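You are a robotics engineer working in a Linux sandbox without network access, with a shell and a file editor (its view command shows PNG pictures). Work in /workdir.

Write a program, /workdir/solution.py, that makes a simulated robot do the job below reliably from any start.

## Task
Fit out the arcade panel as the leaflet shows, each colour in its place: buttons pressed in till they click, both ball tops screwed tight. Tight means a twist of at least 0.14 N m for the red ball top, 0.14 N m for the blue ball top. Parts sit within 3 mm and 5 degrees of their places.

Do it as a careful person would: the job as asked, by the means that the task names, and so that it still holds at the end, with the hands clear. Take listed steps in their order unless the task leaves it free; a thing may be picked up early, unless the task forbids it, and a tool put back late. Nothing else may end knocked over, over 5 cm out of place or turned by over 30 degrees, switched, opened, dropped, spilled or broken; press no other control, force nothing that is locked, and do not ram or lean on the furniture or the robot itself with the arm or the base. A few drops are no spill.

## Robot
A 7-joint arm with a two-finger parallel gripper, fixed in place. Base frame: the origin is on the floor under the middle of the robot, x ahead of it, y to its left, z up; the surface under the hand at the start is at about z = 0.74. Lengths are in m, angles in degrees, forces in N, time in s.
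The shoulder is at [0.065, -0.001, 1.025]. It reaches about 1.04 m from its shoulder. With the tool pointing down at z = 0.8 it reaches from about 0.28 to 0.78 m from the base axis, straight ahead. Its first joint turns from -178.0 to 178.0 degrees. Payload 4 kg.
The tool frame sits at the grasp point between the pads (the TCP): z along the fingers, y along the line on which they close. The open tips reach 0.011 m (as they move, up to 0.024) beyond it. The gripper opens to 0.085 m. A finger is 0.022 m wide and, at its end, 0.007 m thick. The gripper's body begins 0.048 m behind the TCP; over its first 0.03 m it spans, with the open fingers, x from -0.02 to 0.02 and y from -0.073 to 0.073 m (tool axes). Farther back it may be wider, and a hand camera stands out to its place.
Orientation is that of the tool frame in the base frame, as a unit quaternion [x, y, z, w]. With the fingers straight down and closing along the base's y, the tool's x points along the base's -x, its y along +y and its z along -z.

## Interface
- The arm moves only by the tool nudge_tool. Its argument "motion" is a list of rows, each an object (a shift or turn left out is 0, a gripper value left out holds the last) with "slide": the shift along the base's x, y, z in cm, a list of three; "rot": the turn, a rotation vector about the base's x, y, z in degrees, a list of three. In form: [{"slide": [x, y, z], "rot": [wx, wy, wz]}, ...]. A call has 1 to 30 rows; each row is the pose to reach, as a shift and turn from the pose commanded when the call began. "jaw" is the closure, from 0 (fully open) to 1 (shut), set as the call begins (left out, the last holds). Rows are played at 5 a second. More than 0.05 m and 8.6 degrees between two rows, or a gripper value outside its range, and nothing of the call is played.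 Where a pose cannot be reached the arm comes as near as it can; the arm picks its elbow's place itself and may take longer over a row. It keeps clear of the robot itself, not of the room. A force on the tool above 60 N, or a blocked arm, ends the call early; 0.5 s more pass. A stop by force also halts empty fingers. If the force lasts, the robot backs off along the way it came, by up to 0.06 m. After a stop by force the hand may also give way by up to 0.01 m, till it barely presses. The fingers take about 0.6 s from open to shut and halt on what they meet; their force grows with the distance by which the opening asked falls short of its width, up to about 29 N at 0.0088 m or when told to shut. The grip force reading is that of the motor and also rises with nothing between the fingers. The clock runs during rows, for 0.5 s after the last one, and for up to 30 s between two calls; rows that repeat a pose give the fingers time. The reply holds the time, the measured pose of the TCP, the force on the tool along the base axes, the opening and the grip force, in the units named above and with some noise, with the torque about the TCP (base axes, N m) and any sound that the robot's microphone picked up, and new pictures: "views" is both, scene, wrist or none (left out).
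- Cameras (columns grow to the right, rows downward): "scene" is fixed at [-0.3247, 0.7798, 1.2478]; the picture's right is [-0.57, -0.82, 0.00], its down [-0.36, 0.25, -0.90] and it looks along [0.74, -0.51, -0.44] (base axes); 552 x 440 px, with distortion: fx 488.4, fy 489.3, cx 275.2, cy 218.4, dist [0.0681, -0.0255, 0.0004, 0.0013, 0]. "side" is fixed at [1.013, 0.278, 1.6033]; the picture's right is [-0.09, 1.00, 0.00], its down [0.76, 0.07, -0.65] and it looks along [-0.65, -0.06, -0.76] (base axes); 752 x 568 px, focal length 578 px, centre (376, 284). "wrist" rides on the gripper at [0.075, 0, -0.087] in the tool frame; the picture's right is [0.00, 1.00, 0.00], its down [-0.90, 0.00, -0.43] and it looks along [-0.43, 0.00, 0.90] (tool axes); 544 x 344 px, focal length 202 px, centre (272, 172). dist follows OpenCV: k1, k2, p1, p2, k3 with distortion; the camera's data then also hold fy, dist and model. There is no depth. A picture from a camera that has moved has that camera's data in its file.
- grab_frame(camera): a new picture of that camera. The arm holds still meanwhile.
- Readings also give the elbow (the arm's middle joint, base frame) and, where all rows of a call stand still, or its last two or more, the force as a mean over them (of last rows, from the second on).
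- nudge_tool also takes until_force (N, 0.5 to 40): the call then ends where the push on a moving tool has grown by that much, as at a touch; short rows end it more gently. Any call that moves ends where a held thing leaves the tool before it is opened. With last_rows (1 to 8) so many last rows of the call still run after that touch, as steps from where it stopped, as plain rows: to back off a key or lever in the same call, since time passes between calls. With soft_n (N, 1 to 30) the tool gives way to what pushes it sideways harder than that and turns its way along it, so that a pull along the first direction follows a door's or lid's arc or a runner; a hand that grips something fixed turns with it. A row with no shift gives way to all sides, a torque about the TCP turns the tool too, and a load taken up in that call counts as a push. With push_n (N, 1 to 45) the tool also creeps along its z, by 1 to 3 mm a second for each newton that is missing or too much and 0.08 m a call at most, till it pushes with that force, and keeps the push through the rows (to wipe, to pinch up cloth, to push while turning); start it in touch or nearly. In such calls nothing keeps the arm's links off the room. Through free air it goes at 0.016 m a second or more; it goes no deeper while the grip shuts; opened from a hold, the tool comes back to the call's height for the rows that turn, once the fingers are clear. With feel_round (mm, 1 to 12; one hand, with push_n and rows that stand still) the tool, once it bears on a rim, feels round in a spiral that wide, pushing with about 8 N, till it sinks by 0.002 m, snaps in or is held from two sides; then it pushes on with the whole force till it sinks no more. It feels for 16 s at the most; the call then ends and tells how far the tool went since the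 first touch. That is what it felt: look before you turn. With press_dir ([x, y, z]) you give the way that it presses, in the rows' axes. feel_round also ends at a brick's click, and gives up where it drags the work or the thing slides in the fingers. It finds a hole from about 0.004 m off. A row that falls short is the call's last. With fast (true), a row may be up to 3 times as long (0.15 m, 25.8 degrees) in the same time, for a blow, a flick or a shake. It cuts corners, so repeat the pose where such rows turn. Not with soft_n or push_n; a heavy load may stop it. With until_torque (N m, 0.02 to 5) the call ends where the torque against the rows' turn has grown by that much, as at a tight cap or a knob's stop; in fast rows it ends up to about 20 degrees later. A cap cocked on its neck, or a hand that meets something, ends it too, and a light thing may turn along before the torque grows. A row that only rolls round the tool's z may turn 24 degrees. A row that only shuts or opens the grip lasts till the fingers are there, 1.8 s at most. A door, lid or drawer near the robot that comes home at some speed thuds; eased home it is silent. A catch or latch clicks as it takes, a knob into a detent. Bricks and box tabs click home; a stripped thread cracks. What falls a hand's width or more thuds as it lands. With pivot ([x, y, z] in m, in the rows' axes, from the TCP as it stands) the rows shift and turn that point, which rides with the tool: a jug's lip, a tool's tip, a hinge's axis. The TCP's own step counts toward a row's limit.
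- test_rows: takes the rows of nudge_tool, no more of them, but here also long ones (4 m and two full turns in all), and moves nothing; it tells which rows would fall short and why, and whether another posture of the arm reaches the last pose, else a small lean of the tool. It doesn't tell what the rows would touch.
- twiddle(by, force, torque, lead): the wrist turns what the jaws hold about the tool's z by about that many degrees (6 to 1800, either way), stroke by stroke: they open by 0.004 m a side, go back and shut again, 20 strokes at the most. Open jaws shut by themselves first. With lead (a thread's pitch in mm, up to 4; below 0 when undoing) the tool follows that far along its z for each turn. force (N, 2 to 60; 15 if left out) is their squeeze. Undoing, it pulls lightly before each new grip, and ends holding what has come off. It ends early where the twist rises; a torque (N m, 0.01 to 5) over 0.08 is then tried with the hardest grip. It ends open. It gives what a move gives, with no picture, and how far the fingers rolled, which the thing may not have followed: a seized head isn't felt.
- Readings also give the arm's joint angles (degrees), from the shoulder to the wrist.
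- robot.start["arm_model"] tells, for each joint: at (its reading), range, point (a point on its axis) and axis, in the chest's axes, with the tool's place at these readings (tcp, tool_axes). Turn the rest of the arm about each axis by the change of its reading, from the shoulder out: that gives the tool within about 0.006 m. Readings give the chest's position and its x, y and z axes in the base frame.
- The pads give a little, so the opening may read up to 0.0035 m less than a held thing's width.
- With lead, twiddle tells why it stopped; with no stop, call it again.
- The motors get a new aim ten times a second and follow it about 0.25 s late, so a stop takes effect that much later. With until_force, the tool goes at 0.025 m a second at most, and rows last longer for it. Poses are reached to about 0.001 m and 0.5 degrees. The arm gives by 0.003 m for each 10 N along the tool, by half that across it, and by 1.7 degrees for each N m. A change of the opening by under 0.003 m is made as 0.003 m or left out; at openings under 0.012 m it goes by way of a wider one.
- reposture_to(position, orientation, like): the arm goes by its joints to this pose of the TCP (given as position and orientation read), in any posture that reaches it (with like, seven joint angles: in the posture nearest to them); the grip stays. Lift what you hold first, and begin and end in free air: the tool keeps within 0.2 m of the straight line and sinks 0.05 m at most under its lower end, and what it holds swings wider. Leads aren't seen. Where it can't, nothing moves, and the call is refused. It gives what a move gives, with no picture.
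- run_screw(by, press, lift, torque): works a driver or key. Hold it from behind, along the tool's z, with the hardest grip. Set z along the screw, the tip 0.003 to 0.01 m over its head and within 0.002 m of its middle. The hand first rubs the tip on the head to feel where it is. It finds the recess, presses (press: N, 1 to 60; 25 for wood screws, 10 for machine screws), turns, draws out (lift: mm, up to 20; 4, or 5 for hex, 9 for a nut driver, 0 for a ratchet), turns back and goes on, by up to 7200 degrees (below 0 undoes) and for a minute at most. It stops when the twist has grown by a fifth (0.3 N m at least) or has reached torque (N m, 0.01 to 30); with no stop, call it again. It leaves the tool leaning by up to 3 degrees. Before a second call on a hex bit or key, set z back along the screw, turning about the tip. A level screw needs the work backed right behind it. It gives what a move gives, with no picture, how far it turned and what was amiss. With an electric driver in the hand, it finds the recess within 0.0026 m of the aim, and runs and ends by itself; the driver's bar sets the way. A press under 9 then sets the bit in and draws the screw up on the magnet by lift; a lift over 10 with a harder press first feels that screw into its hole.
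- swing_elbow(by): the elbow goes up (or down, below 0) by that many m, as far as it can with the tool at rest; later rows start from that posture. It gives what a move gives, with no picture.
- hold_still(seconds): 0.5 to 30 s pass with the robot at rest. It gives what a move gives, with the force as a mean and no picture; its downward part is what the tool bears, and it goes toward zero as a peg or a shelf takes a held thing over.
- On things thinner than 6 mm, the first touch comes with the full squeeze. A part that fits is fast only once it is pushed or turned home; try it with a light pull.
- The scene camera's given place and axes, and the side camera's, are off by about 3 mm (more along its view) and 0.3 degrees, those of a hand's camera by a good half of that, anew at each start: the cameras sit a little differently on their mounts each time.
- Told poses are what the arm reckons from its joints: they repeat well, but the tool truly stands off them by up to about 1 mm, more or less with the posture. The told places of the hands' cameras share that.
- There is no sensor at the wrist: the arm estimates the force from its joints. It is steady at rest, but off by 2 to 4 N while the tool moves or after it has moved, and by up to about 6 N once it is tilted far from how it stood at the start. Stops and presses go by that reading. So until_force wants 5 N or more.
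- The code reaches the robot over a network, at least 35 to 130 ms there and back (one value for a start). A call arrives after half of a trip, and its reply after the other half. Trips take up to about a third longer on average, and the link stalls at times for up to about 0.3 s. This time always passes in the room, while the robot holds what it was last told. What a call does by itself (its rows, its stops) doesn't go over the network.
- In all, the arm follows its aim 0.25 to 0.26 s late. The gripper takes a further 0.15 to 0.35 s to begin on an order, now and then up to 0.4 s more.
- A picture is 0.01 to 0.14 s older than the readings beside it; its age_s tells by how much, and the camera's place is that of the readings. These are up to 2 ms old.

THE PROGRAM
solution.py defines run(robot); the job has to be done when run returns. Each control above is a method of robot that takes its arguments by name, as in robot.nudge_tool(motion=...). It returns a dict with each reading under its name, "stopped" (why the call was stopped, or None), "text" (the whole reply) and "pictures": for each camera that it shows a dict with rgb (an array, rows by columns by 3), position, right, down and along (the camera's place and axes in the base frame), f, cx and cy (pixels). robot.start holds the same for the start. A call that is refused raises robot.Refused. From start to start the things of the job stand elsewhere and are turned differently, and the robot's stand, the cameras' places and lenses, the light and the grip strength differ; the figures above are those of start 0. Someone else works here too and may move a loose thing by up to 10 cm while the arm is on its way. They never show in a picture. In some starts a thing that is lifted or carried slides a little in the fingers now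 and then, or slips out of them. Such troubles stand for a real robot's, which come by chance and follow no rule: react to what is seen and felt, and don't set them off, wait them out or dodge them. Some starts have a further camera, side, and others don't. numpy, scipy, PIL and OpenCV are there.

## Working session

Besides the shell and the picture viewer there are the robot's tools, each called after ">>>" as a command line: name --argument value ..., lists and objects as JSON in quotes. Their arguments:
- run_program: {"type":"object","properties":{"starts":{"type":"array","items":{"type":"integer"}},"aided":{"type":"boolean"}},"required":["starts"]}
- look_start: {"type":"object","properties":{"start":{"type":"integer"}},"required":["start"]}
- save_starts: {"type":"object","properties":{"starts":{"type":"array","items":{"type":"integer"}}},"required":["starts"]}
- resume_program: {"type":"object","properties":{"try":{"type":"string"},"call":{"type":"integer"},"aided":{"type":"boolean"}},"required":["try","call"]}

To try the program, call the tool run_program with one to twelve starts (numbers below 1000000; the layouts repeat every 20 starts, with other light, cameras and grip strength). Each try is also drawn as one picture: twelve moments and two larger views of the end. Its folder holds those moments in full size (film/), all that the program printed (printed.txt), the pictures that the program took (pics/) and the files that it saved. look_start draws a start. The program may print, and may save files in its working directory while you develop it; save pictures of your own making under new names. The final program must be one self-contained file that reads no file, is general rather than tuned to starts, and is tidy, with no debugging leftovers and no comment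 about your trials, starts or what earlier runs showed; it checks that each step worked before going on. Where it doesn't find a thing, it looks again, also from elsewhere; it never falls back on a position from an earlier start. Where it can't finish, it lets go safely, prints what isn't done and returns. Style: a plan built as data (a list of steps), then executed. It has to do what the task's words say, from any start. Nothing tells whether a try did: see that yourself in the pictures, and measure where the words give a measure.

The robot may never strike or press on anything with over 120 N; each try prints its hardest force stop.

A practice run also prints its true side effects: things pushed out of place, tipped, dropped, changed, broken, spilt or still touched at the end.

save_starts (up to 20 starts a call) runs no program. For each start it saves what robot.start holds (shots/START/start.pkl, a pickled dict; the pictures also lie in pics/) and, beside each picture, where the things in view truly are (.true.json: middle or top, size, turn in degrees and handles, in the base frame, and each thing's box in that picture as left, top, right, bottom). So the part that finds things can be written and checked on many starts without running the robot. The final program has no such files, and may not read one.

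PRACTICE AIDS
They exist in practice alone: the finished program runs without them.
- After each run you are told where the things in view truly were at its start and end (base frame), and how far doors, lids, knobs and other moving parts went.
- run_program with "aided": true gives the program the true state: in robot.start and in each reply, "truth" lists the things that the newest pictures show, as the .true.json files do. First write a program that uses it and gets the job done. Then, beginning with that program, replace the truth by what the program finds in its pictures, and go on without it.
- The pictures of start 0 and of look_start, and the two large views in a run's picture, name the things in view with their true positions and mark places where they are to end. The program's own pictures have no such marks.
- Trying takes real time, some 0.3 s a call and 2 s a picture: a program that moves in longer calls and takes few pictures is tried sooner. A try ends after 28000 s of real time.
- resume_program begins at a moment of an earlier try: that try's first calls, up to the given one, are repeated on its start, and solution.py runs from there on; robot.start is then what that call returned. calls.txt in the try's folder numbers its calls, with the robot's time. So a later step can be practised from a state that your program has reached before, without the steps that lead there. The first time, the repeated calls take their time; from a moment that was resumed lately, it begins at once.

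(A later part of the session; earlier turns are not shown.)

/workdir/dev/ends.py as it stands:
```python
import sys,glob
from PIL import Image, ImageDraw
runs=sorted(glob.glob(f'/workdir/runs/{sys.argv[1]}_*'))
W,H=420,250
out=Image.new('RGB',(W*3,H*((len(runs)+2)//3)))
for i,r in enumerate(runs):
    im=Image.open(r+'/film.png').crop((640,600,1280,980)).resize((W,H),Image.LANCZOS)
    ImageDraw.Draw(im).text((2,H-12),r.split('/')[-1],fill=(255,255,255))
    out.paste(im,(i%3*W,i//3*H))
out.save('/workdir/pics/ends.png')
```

```bash
cd /workdir && sed -n 1000,1300p solution.py
```

```text
                self.loose.append(replace(spot, match=best.match))

    def viewpoints(self, point):
        """Three poses with a clear and slanting view of a point, from as low down as there is room."""
        poses = []
        for yaw in easy_yaw(point) + np.arange(-135, 136, 45):
            for height, slant in ((self.level_under(point) + 0.075, 0.7), (self.travel_height, 0.6),
                                  (self.travel_height, 0.1)):
                position = self.lookout(point, height, yaw, slant)
                over_edge = point - slant * (self.panel.top - point[2]) * heading(yaw)
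                hidden = slant > 0.1 and point[2] < self.panel.top and self.panel.outside_by(over_edge) < 0.015
                reachable = overreach(at_height(position, self.travel_height), pointing(yaw)) < MM
                if reachable and not hidden and self.room(position, yaw, 0.05) > 3 * MM:
                    poses.append((position, yaw))
                    break
        return [poses[index] for index in sorted({0, len(poses) // 2, len(poses) - 1}) if poses]

    def study(self, rough):
        """Look at a doubtful part from three sides, to learn what it is and how it lies, or that it is none."""
        others = [part for part in self.loose if part is not rough]
        if not rough.sure:
            self.loose = others
            self.dismissed.append(rough)
        views, spots = [], [rough]
        for position, yaw in self.viewpoints(rough.middle):
            self.travel(at_height(position, self.travel_height), yaw, opening=0.05)
            self.hand.go(position, rest=1)
            views.append(self.look())
            near = sorted((spot for spot in self.spots(views[-1]) if spot.colour == rough.colour),
                          key=lambda spot: flat_distance(spot.waist, rough.middle))
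            spots += [spot for spot in near[:1] if flat_distance(spot.waist, rough.middle) < 0.03]
        if not views:
            return
        guesses = guesses_for(spots[1:] if len(spots) > 2 else spots, self.level_under(rough.middle))
        fits = best_fits([self.beside_panel(view, rough) for view in views], guesses)
        part = max(fits, key=lambda fit: fit.match + 0.04 * fit.upright - 0.05 * (0.25 < abs(fit.axis[2]) < 1))
        known = any(np.linalg.norm(part.middle - other.middle) < 0.01 for other in others if other.sure)
        doubts = (part.colour in FAINT_COLOURS) + (len(spots) < 3)
        if part.match > 0.25 + 0.08 * doubts and not known and (len(spots) > 1 or part.colour not in FAINT_COLOURS):
            self.loose = others + [replace(part, sure=True)]

    def confirm(self, part, view):
        """Whether a view from above shows a part where it is thought to be, and in its colour."""
        foot, _, shares = fit_outline([self.beside_panel(view, part)], part.kind, part.foot, part.axis)
        colours = {spot.colour for spot in self.spots(view) if flat_distance(spot.waist, part.middle) < 0.01}
        outlined = shares[0] > 0.3 and np.linalg.norm(foot - part.foot) < 5 * MM
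        if outlined:
            part.foot = foot
        return part.colour in colours or (outlined and not colours) or shares[0] < 0

    def candidates(self, step):
        """The loose parts that are fit for a step, the nearest to its place first."""
        parts = [part for part in self.loose if part.sure and (part.kind, part.colour) == (step.kind, step.colour)]
        return sorted(parts, key=lambda part: flat_distance(part.waist, self.panel.world(step.place)))

    def search(self, step, near):
        """Look over the bench, outwards from a place, till one more part for a step is found."""
        count, self.dismissed = len(self.candidates(step)), []

        def found_among(parts):
            for part in sorted(parts, key=lambda part: flat_distance(part.middle, near) - 0.5 * part.match):
                if part.colour == step.colour and len(self.candidates(step)) <= count:
                    with suppress(Setback):
                        self.study(part)
            return len(self.candidates(step)) > count

        if found_among([part for part in self.loose if not part.sure]):
            return
        for place in [near] + sorted(self.panel.world(SEARCH_LOOKS), key=lambda place: flat_distance(place, near)):
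            with suppress(Setback):
                view = self.look_at(at_height(place, self.panel.top), self.panel.top + 0.2, easy_yaw(place),
                                    opening=0.05)
                self.note_parts(view, sought=step.colour)
            if found_among([part for part in self.loose if not part.sure]):
                return
        found_among([part for part in self.loose if part.kind != step.kind])

    # ---- room for the hand

    def room(self, position, yaw, opening, leave_out=None, tilt=0.0):
        """The least gap between the hand in a pose and the panel, the parts and the leaflet behind the panel.

        The leaflet is allowed for as near as it can stand, so that an overlap with it counts for little.
        """
        points = position + pointing(yaw, tilt).apply(hand_points(opening))
        top = self.panel.top - (10 * MM if self.panel.outside_by(position) < 0 else 0)
        to_leaflet = (0.13 + 0.5 * (points[:, 2] - self.panel.board) - self.panel.local(points)[:, 1]).min()
        gaps = [np.maximum(self.panel.outside_by(points), points[:, 2] - top).min(), max(to_leaflet, to_leaflet / 50)]
        for part in self.solid() + self.fixtures():
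            if part is not leave_out and flat_distance(part.waist, position) < 0.3:
                for body in part.bodies():
                    middle = body.mean(0)
                    radius = np.linalg.norm(body[:, :2] - middle[:2], axis=1).max()
                    gaps.append(np.maximum(np.linalg.norm(points[:, :2] - middle[:2], axis=1) - radius,
                                           points[:, 2] - body[:, 2].max()).min())
        return min(gaps)

    def merit(self, position, yaw, opening, leave_out=None, tilt=0.0):
        """How good a pose of the hand is: first by its room, then by how little the wrist has to turn."""
        turn = abs(yaw - easy_yaw(position))
        if turn > 168 or overreach(at_height(position, self.travel_height), pointing(yaw, tilt)) > 0:
            return -1.0
        room = self.room(position, yaw, opening, leave_out, tilt)
        return (min(room, 8 * MM, 4 * room) - 0.05 * MM * max(turn - 135, 0)
                - 0.004 * MM * (abs(yaw - self.hand.yaw) + 2 * abs(yaw - self.home_yaw)))

    def yaws(self):
        return self.home_yaw + np.arange(-180, 181, 15)


# ---------------------------------------------------------------- the steps

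@dataclass
class Step:
    kind: str
    colour: str
    where: str

    @property
    def place(self):
        return {**HOLES, **SHAFTS}[self.where]

    def __str__(self):
        return f"{self.colour} {self.kind} at {self.where}"


def build_plan():
    """The leaflet's steps, in its order."""
    rows = (("player 1 back", ("red", "yellow", "green")), ("player 1 front", ("blue", "white", "purple")),
            ("player 2 back", ("green", "white", "red")), ("player 2 front", ("yellow", "purple", "blue")))
    plan = [Step("button", colour, f"{row} {column + 1}")
            for row, colours in rows for column, colour in enumerate(colours)]
    plan.append(Step("button", "orange", "start"))
    plan += [Step(kind, "black", stick) for kind in ("sleeve", "disc") for stick in SHAFTS]
    plan += [Step("ball", "red", "player 1 stick"), Step("ball", "blue", "player 2 stick")]
    return plan


@dataclass
class Grasp:
    """A way to take a part: the hand's turn, its shift along the pads, the width that it meets, the opening that it
    comes with, and a drawback."""
    yaw: float
    tilt: float
    shift: float
    width: float
    wide: float
    drawback: float

    def position(self, part):
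        depth = GRIPS[part.kind].depth - (0 if part.upright else 3 * MM)
        return part.waist - pointing(self.yaw, self.tilt).apply([self.shift, 0, depth])


def grasps(part, yaws):
    """The ways to take a part. One that has fallen over is best taken with its head towards the camera."""
    width = GRIPS[part.kind].width
    if part.axis[2] > 0.9:
        ways = [(yaw, tilt, width, drawback + 30 * abs(part.axis @ heading(yaw + 90)))
                for yaw in yaws for tilt, drawback in ((0, 0), (-15, 20))]
    elif part.axis[2] < -0.9:
        ways = [(yaw, tilt, width, drawback) for yaw in yaws for tilt, drawback in ((15, 0), (0, 1))]
    else:
        ends = (180, 0) if part.kind == "sleeve" else (180,)
        ways = [(end, tilt, width, drawback) for end in ends for tilt, drawback in ((15, 0), (0, 1))]
        ways += [(0, 0, width, 5)]
        ways += [(side, 0, HEIGHTS[part.kind], 5) for side in (90, -90) if abs(part.axis[2]) < 0.3]
        ways = [(bearing(part.axis) + turn + lap, *rest) for turn, *rest in ways for lap in (-720, -360, 0, 360)]
    return [Grasp(yaw, tilt, shift * MM, width, width + slack, (drawback + abs(shift) / 4 + tightness) * MM)
            for yaw, tilt, width, drawback in ways for shift in (0, 5, -5)
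            for slack, tightness in ((GRIPS[part.kind].slack, 0), (6 * MM, 8))]


class Carrier:
    """Takes parts up and sets them down.

    held is the part in the fingers, in the tool's axes; missing_at is where a part was lost;
    tried_yaws are those with which the hand has gone for the present part.
    """

    def __init__(self, bench):
        self.bench, self.hand = bench, bench.hand
        self.held = None
        self.missing_at = None
        self.tried_yaws = []

    @property
    def swing(self):
        """By how much the held part's head is swung from the palm towards the camera."""
        return (np.degrees(np.arctan2(self.held.axis[0], -self.held.axis[2])) + 135) % 360 - 135

    def held_part(self):
        position, rotation = self.hand.measured
        return replace(self.held, foot=position + rotation.apply(self.held.foot), axis=rotation.apply(self.held.axis))

    def in_tool_axes(self, part):
        position, rotation = self.hand.measured
        return replace(part, foot=rotation.inv().apply(part.foot - position), axis=rotation.inv().apply(part.axis))

    def miss(self, place, why):
        """The Setback for a part that is to be looked for anew."""
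        self.held, self.missing_at = None, place
        return Setback(why)

    def check_grip(self):
        if not self.hand.holding or abs(self.hand.opening - GRIPS[self.held.kind].width) > 3 * MM:
            raise Setback("the part has slipped")

    def check_there(self, part, view):
        if not self.bench.confirm(part, view):
            self.bench.loose.remove(part)
            raise self.miss(part.waist, "the part is no longer where it was")

    def choose_grasp(self, part):
        """The grasp with the most room; one that was tried in vain counts for less."""
        def worth(grasp):
            failures = sum(abs(wrap(2 * (grasp.yaw - yaw))) < 50 for yaw in self.tried_yaws)
            merit = self.bench.merit(grasp.position(part), grasp.yaw, grasp.wide, part, grasp.tilt)
            return merit - grasp.drawback - 1.5 * MM * failures

        return max(grasps(part, self.bench.yaws()), key=worth)

    def locate(self, step):
        """Find a part for the step and look at it from above. Returns it with that view."""
        bench = self.bench
        if self.missing_at is not None or not bench.candidates(step):
            bench.search(step, self.hand.position if self.missing_at is None else self.missing_at)
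            self.missing_at = None
        if not bench.candidates(step):
            raise Impasse(f"no {step.colour} {step.kind} is to be seen")
        part = bench.candidates(step)[0]
        grasp = self.choose_grasp(part)
        view = bench.look_at(part.waist, bench.travel_height, grasp.yaw, opening=grasp.wide)
        self.check_there(part, view)
        bench.note_parts(view)
        return part, view

    def reach_for(self, part, grasp):
        """Lower the open fingers round a part; to the surface, if it lies that low. Returns whether they met that."""
        bench, hand = self.bench, self.hand
        position, wide = grasp.position(part), grasp.wide
        bench.travel(at_height(position, bench.travel_height), grasp.yaw, grasp.tilt, opening=wide)
        if bench.room(position + 35 * MM * UP, grasp.yaw, wide, part, grasp.tilt) > 2 * MM:
            hand.go(position + 35 * MM * UP, rest=1)
            self.check_there(part, bench.look())
        low = position[2] - tip_reach(grasp.width) < bench.level_under(position)
        if hand.feel_to(position[2] - (5 * MM if low else 0)):
            return False
        if hand.height - tip_reach(wide) > max(part.waist[2], bench.level_under(position)) + 1.5 * MM:
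            bench.loose.remove(part)
            raise self.miss(part.waist, "the fingers met something on the way down")
        hand.go(at_height(hand.position, hand.height + tip_reach(grasp.width) - tip_reach(wide)))
        return True

    def see_between_fingers(self, part, from_above):
        """The part as it is seen from above and from the open hand, unless the panel hides it there."""
        views = [self.bench.beside_panel(view, part) for view in (from_above, self.bench.look())]
        foot, _, shares = fit_outline(views, part.kind, part.foot, part.axis, np.eye(3), (), (5, 3, 2, 2), part.upright)
        rivals = best_fits(views, [guess for guess in standing_guesses(part) if guess.kind != part.kind])
        if shares[1] < 0:
            return part
        mistaken = rivals and rivals[0].match > shares.mean() + 0.05
        if mistaken or shares[1] < 0.2 or np.linalg.norm(foot - part.foot) > 7 * MM:
            raise self.miss(part.waist, "the part is not between the fingers")
        return replace(part, foot=foot)

    def fetch(self, step):
        """Take a part for the step and lift it clear."""
        bench, hand = self.bench, self.hand
        part, from_above = self.locate(step)
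        grasp = self.choose_grasp(part)
        self.tried_yaws.append(grasp.yaw)
        grounded = self.reach_for(part, grasp)
        bench.loose.remove(part)
        part = self.see_between_fingers(part, from_above)
        if part.kind == "sleeve" and part.axis @ heading(grasp.yaw) > 0.7:
            part = replace(part, foot=part.foot + part.axis * HEIGHTS["sleeve"], axis=-part.axis)
        position = at_height(grasp.position(part), hand.position[2]) if grounded else grasp.position(part)
        if np.linalg.norm(position - hand.position) > 1.5 * MM:
            hand.move(position, step=3 * MM, until_force=6)
        if grounded and part.kind == "disc":
            # Only the very tips get at a disc that lies flat, and a hard squeeze would flip it out of them.
            hand.move(hand.position - 3.5 * MM * UP)
            hand.set_opening(grasp.width - (3 if len(self.tried_yaws) < 4 else 4) * MM)
        else:
            hand.set_opening(0.0)
        if not hand.holding or abs(hand.opening - grasp.width) > 3 * MM:
            hand.set_opening(grasp.wide)
            raise self.miss(part.waist, "the grip has the wrong width")
        self.held = self.in_tool_axes(part)
        if abs(self.held.axis[1]) < 0.7:
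            self.held.foot[1], self.held.axis = 0.0, unit(self.held.axis * [1, 0, 1])
        hand.go(hand.position + 20 * MM * UP, step=7 * MM)

    def see_held(self, view):
        """Note how the part lies in the fingers.

        A picture is vague along its line of sight, so a small shift is taken to be a slide along the fingers.
        """
        position, rotation = self.hand.measured
        fit = self.in_tool_axes(fit_in_hand(view, self.held_part(), rotation))
```

```bash
cd /workdir && sed -n 1300,1560p solution.py
```

```text
        fit = self.in_tool_axes(fit_in_hand(view, self.held_part(), rotation))
        if fit.match > 0.3:
            sight = unit(fit.waist - rotation.inv().apply(view.position - position))
            waist = fit.waist - sight * np.clip((fit.waist - self.held.waist)[0] / sight[0], -3 * MM, 3 * MM)
            axis = fit.axis if fit.axis @ self.held.axis < np.cos(np.radians(3)) else self.held.axis
            self.held = replace(self.held, foot=waist - axis * WAISTS[fit.kind], axis=axis)

    def set_down(self):
        """Put the held part on a bare spot of the panel, as nearly upright as the hand can be tilted."""
        bench, hand, held = self.bench, self.hand, self.held
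        if abs(held.axis[1]) > 0.7 or self.swing < -MOST_TILT - 10:
            tilt, turns = 0.0, (-60, -45, 45, 60)
        else:
            tilt = max(-self.swing, RIGHTING_TILT)
            turns = (-105, -90, -75, 75, 90, 105) if tilt < -MOST_TILT else range(-90, 91, 30)
        poses = []
        for spot in bench.panel.world(BARE_SPOTS):
            gap = min(flat_distance(spot, part.waist) for part in bench.solid() + bench.fixtures()) - 0.04
            for yaw in easy_yaw(spot) + np.array(turns):
                rotation = pointing(yaw, tilt)
                drop = replace(held, foot=rotation.apply(held.foot), axis=rotation.apply(held.axis)).lowest()
                position = at_height(spot - rotation.apply(held.waist), spot[2] - drop)
                poses.append((min(gap, bench.merit(position, yaw, 0.05, tilt=tilt)), position, yaw))
        _, position, yaw = max(poses, key=lambda pose: pose[0])
        bench.travel(at_height(position, bench.travel_height + 0.02), yaw, tilt)
        hand.go(position + 14 * MM * UP, rest=1)
        hand.feel_to(position[2] - 8 * MM, step=2 * MM)
        part = self.held_part()
        hand.set_opening(hand.opening + 12 * MM)
        self.held, self.missing_at, self.tried_yaws = None, part.middle, []
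        bench.loose.append(replace(part, sure=False))
        hand.go(hand.position + 30 * MM * UP, step=10 * MM)

    def empty_hand(self):
        """Set down what is held, or note where it was lost."""
        if self.held is not None:
            self.hand.move(rest=3)
            if not self.hand.holding:
                raise self.miss(self.hand.position, "the part has dropped")
            self.set_down()


class Fitter(Carrier):
    """Carries out steps.

    placed tells that the step's part is in its place, though perhaps not yet home; turned, how far a ball top is on.
    """

    def __init__(self, bench):
        super().__init__(bench)
        self.placed = False
        self.turned = 0.0

    def hover(self, step, height):
        """Hold the part upright over its place. Returns where the TCP is when the part's foot is at a height there."""
        bench, hand = self.bench, self.hand
        for first_look in (True, False):
            lowest = bench.panel.world(step.place, 0.03 if step.kind != "ball" else 0.06)
            yaw = max(bench.yaws(), key=lambda yaw: bench.merit(lowest, yaw, GRIPS[step.kind].ajar))
            bench.travel(at_height(lowest - pointing(yaw).apply(self.held.foot), bench.travel_height), yaw)
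            self.check_grip()
            view = hand.view()
            self.see_held(view)
            panel, agrees = bench.follow_panel(bench.masked(view).without(self.held_part().bodies()))
            if agrees or not first_look:
                break
            bench.find_panel_again()
        if abs(self.swing) > MOST_TILT:
            raise Setback("the part lies askew in the fingers")
        if abs(self.swing) > 1.5:
            hand.go(tilt=-self.swing)
        return panel.world(step.place, height) - hand.rotation.apply(self.held.foot)

    def tries(self, step, rim):
        """Bring the part just over a rim, again and again and a little aside. Yields where the TCP is as they meet."""
        hand = self.hand
        for number, (along, across) in enumerate(NUDGES):
            if number % 4 < 2:
                aim = self.hover(step, rim)
            position = aim + (along * heading(hand.yaw) + across * heading(hand.yaw + 90)) * MM
            hand.go(position + 9 * MM * UP, rest=1)
            yield position
            hand.go(at_height(hand.position, position[2] + 9 * MM))
        raise Setback("the part does not go on")

    def over_tips(self):
        """How far the fingertips stand beyond the held part's foot."""
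        return tip_reach(self.hand.opening) - self.held.foot[2] + 11 * MM * abs(np.sin(np.radians(self.hand.tilt)))

    def let_go(self, step):
        self.hand.set_opening(GRIPS[step.kind].ajar)
        self.held, self.placed = None, True

    def not_in_place(self, step, why):
        self.placed = False
        return self.miss(self.bench.panel.world(step.place), why)

    def insert_button(self, step):
        hand = self.hand
        for position in self.tries(step, 0.0):
            hand.feel_to(position[2] - np.clip(-self.over_tips() - 5 * MM, 5 * MM, 12 * MM), force=12, step=3 * MM)
            self.check_grip()
            if hand.height < position[2] - 3.5 * MM:
                return self.let_go(step)

    def press_button(self, step):
        """Press on the button with the shut fingertips till it clicks."""
        hand, button = self.hand, self.bench.seated(step)
        home = button.highest() + tip_reach(0.0)
        hand.go(at_height(hand.position, home + 26 * MM))
        hand.go(at_height(button.foot, home + 24 * MM), tilt=0.0, opening=0.0, rest=3)
        hand.sounds.clear()
        if not hand.feel_to(home + 6 * MM, force=10) and not hand.sounds:
            raise self.not_in_place(step, "the button has not sunk into its hole")
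        for force in (22, 32, 40):
            if not hand.sounds and hand.height > home - 4 * MM:
                hand.feel_to(home - 14 * MM, force=force, step=3 * MM)
        if hand.height < home - 4 * MM or not (hand.sounds or hand.height < home + 1 * MM):
            raise self.not_in_place(step, "the button did not click")

    def thread_on(self, step):
        """Put a sleeve or a disc over its shaft and take it down to the panel."""
        hand = self.hand
        for position in self.tries(step, SHAFT_HEIGHT):
            depth = SHAFT_HEIGHT - max(self.over_tips(), 0) - 1.5 * MM
            well_on = position[2] - 0.7 * depth
            hand.feel_to(position[2] - depth, force=7, step=2 * MM)
            for _ in range(2):
                if hand.height > well_on:
                    self.check_grip()
                    hand.feel_round()
            if hand.height < well_on:
                return self.let_go(step)

    def see_seated(self, step, too_high):
        """Rise, and see from up to three sides whether the part is down in its place rather than too_high above it."""
        bench, hand, part = self.bench, self.hand, self.bench.seated(step)
        for turn in (0, 45, -45):
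            if turn:
                bench.travel(at_height(hand.position, bench.travel_height), bench.home_yaw + turn)
            hand.go(at_height(hand.position, part.highest() + 48 * MM), rest=1)
            view = hand.view()
            fits = [fit_outline([view], step.kind, part.foot + lift * UP, slides=[UP], reaches=(3, 2))
                    for lift in (0, too_high)]
            foot, _, shares = max(fits, key=lambda fit: fit[2][0])
            if shares[0] > 0.12 and abs(foot[2] - part.foot[2]) < 4 * MM:
                return True
        return False

    def check_threaded(self, step):
        if not self.see_seated(step, HEIGHTS["sleeve"]):
            raise self.not_in_place(step, "the part is not down on the panel")

    def start_thread(self, step):
        """Set the ball top on its shaft and turn it till it resists a light pull."""
        hand = self.hand
        if abs(self.held.waist[0]) > 2.5 * MM:
            raise Setback("the ball top is off the middle of the fingers")
        for position in self.tries(step, SHAFT_HEIGHT):
            yaw = hand.yaw
            hand.feel_to(position[2] - 8 * MM, force=5, step=3 * MM)
            self.check_grip()
            touch = hand.height
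            hand.go(at_height(hand.position, touch - 1.5 * MM))
            hand.roll(easy_yaw(position) - 155)
            if not hand.feel_to(touch + 7 * MM, force=7, step=2 * MM):
                self.turned = yaw - hand.yaw
                return self.let_go(step)
            hand.roll(yaw)

    def tighten(self, step):
        """Screw the ball top down, stroke by stroke with a light grip, till it is tight."""
        hand, grip, ball = self.hand, GRIPS["ball"], self.bench.seated(step)
        easy = easy_yaw(ball.foot)
        for _ in range(14):
            to_go = 360 * THREAD_TURNS - self.turned
            centre = ball.waist + (grip.depth + PITCH * max(to_go, 0) / 360) * UP
            hand.go(opening=grip.ajar)
            hand.go(centre, rest=1)
            if to_go <= -90 and self.is_tight():
                if self.see_seated(step, 8 * MM):
                    return
                raise Impasse(f"the {step} is tight, but not down on its shaft")
            stroke = float(np.clip(to_go + 90, 150, 310))
            hand.roll(easy + stroke / 2)
            hand.go(centre, opening=grip.width - 5 * MM, rest=2)
            if hand.opening < grip.width - 3.5 * MM:
                hand.set_opening(grip.ajar)
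                raise self.not_in_place(step, "the ball top is not on its shaft")
            hand.roll(easy - stroke / 2)
            self.turned += easy + stroke / 2 - hand.yaw
        raise Impasse(f"the {step} does not get tight")

    def mean_twist(self):
        """The torque against turning clockwise, as the mean over a few short turns."""
        twists = []
        for _ in range(6):
            self.hand.roll(self.hand.yaw - 2.5)
            twists.append(self.hand.reading["wrist_torque"][2])
        return np.mean(twists)

    def is_tight(self):
        """Turn the hand empty, and then with the hardest grip on the ball top: a tight one resists."""
        hand = self.hand
        hand.roll(self.bench.home_yaw + 30)
        idle = self.mean_twist()
        hand.set_opening(0.0)
        twist = self.mean_twist() - idle
        hand.set_opening(GRIPS["ball"].ajar)
        print(f"the ball top resists a twist of {twist:.2f} N m")
        return twist > TIGHT_TWIST

    def carry_out(self, step):
        """Fetch the step's part, place it and finish it; after a setback, go on from what has been achieved."""
        place, finish = {"button": (self.insert_button, self.press_button),
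                         "sleeve": (self.thread_on, self.check_threaded),
                         "disc": (self.thread_on, self.check_threaded),
                         "ball": (self.start_thread, self.tighten)}[step.kind]
        self.placed, self.tried_yaws = False, []
        for _ in range(12):
            try:
                if not self.placed:
                    self.empty_hand()
                    self.fetch(step)
                    if abs(self.swing) > MOST_TILT or abs(self.held.axis[1]) > 0.7:
                        raise Setback("the part has to be stood up first")
                    place(step)
                finish(step)
                self.bench.done.append(step)
                return
            except Setback as setback:
                print(f"{step}: {setback}")
        raise Impasse(f"the {step} could not be fitted")

    def withdraw(self):
        """Put down what is held, and take the hand clear."""
        hand = self.hand
        try:
            self.empty_hand()
        except Setback:
            if self.held is not None:
                hand.move(at_height(hand.position, self.bench.panel.board), step=5 * MM, until_force=6)
        if hand.opening > 4 * MM:
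            hand.set_opening(min(hand.opening + 10 * MM, FULL_OPENING))
        hand.move(at_height(hand.position, max(hand.height, TABLE_HEIGHT + 0.33)))


def run(robot):
    plan = build_plan()
    bench = Bench(robot)
    fitter = Fitter(bench)
    try:
        bench.take_stock()
        for step in plan:
            fitter.carry_out(step)
    except (Impasse, robot.Refused) as trouble:
        print(f"stopped: {trouble}")
        print("not done:", ", ".join(str(step) for step in plan if step not in bench.done))
    fitter.withdraw()
```

```bash
cd /workdir && cp solution.py dev/final_v2.py && md5sum solution.py && python3 dev/ends.py 021 && for s in 63 64 65; do echo == $s; grep -vE "^\s*$" runs/026_start$s/printed.txt | head -60; done
```

```text
2d2b29ad05fbe842d7e9cf2b1f2fc718  solution.py
== 63
DROP red button at player 1 back 1 at [-38.7 281.3 160.7]
red button at player 1 back 1: the part has slipped
red button at player 1 back 1: the part has dropped
red button at player 1 back 1: the fingers met something on the way down
red button at player 1 back 1: the fingers met something on the way down
DROP green button at player 1 back 3 at [-94.5 300.6 160.7]
green button at player 1 back 3: the part has slipped
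green button at player 1 back 3: the part has dropped
DROP orange button at start at [-30.8 290.7 160.7]
orange button at start: the part has slipped
orange button at start: the part has dropped
orange button at start: the fingers met something on the way down
orange button at start: the fingers met something on the way down
orange button at start: the fingers met something on the way down
orange button at start: the fingers met something on the way down
orange button at start: the fingers met something on the way down
orange button at start: the fingers met something on the way down
orange button at start: the fingers met something on the way down
orange button at start: the fingers met something on the way down
orange button at start: the fingers met something on the way down
orange button at start: the fingers met something on the way down
IMPASSE the orange button at start could not be fitted
wall 672 cpu 75
== 64
DROP yellow button at player 1 back 2 at [-111.6  290.1  160.7]
yellow button at player 1 back 2: the part has slipped
yellow button at player 1 back 2: the part has dropped
DROP green button at player 1 back 3 at [-199.7  284.7  160.7]
green button at player 1 back 3: the part has slipped
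green button at player 1 back 3: the part has dropped
green button at player 1 back 3: the part has to be stood up first
green button at player 1 back 3: the part has to be stood up first
DROP orange button at start at [ -5.5 284.7 160.7]
orange button at start: the part has slipped
orange button at start: the part has dropped
orange button at start: a move ended early (out of reach)
orange button at start: a move ended early (out of reach)
orange button at start: a move ended early (out of reach)
orange button at start: a move ended early (out of reach)
orange button at start: a move ended early (out of reach)
orange button at start: a move ended early (out of reach)
orange button at start: a move ended early (out of reach)
orange button at start: a move ended early (out of reach)
orange button at start: a move ended early (out of reach)
orange button at start: a move ended early (out of reach)
IMPASSE the orange button at start could not be fitted
wall 521 cpu 44
== 65
DROP red button at player 1 back 1 at [-55.4 291.1 161. ]
red button at player 1 back 1: the part has slipped
red button at player 1 back 1: the part has dropped
red button at player 1 back 1: the part is not between the fingers
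red button at player 1 back 1: the part has to be stood up first
red button at player 1 back 1: the part has to be stood up first
DROP yellow button at player 1 back 2 at [ -8. 298. 161.]
yellow button at player 1 back 2: the part has slipped
yellow button at player 1 back 2: the part has dropped
DROP orange button at start at [-178.   280.8  161. ]
orange button at start: the part has slipped
orange button at start: the part has dropped
IMPASSE no orange button is to be seen
wall 471 cpu 48
```

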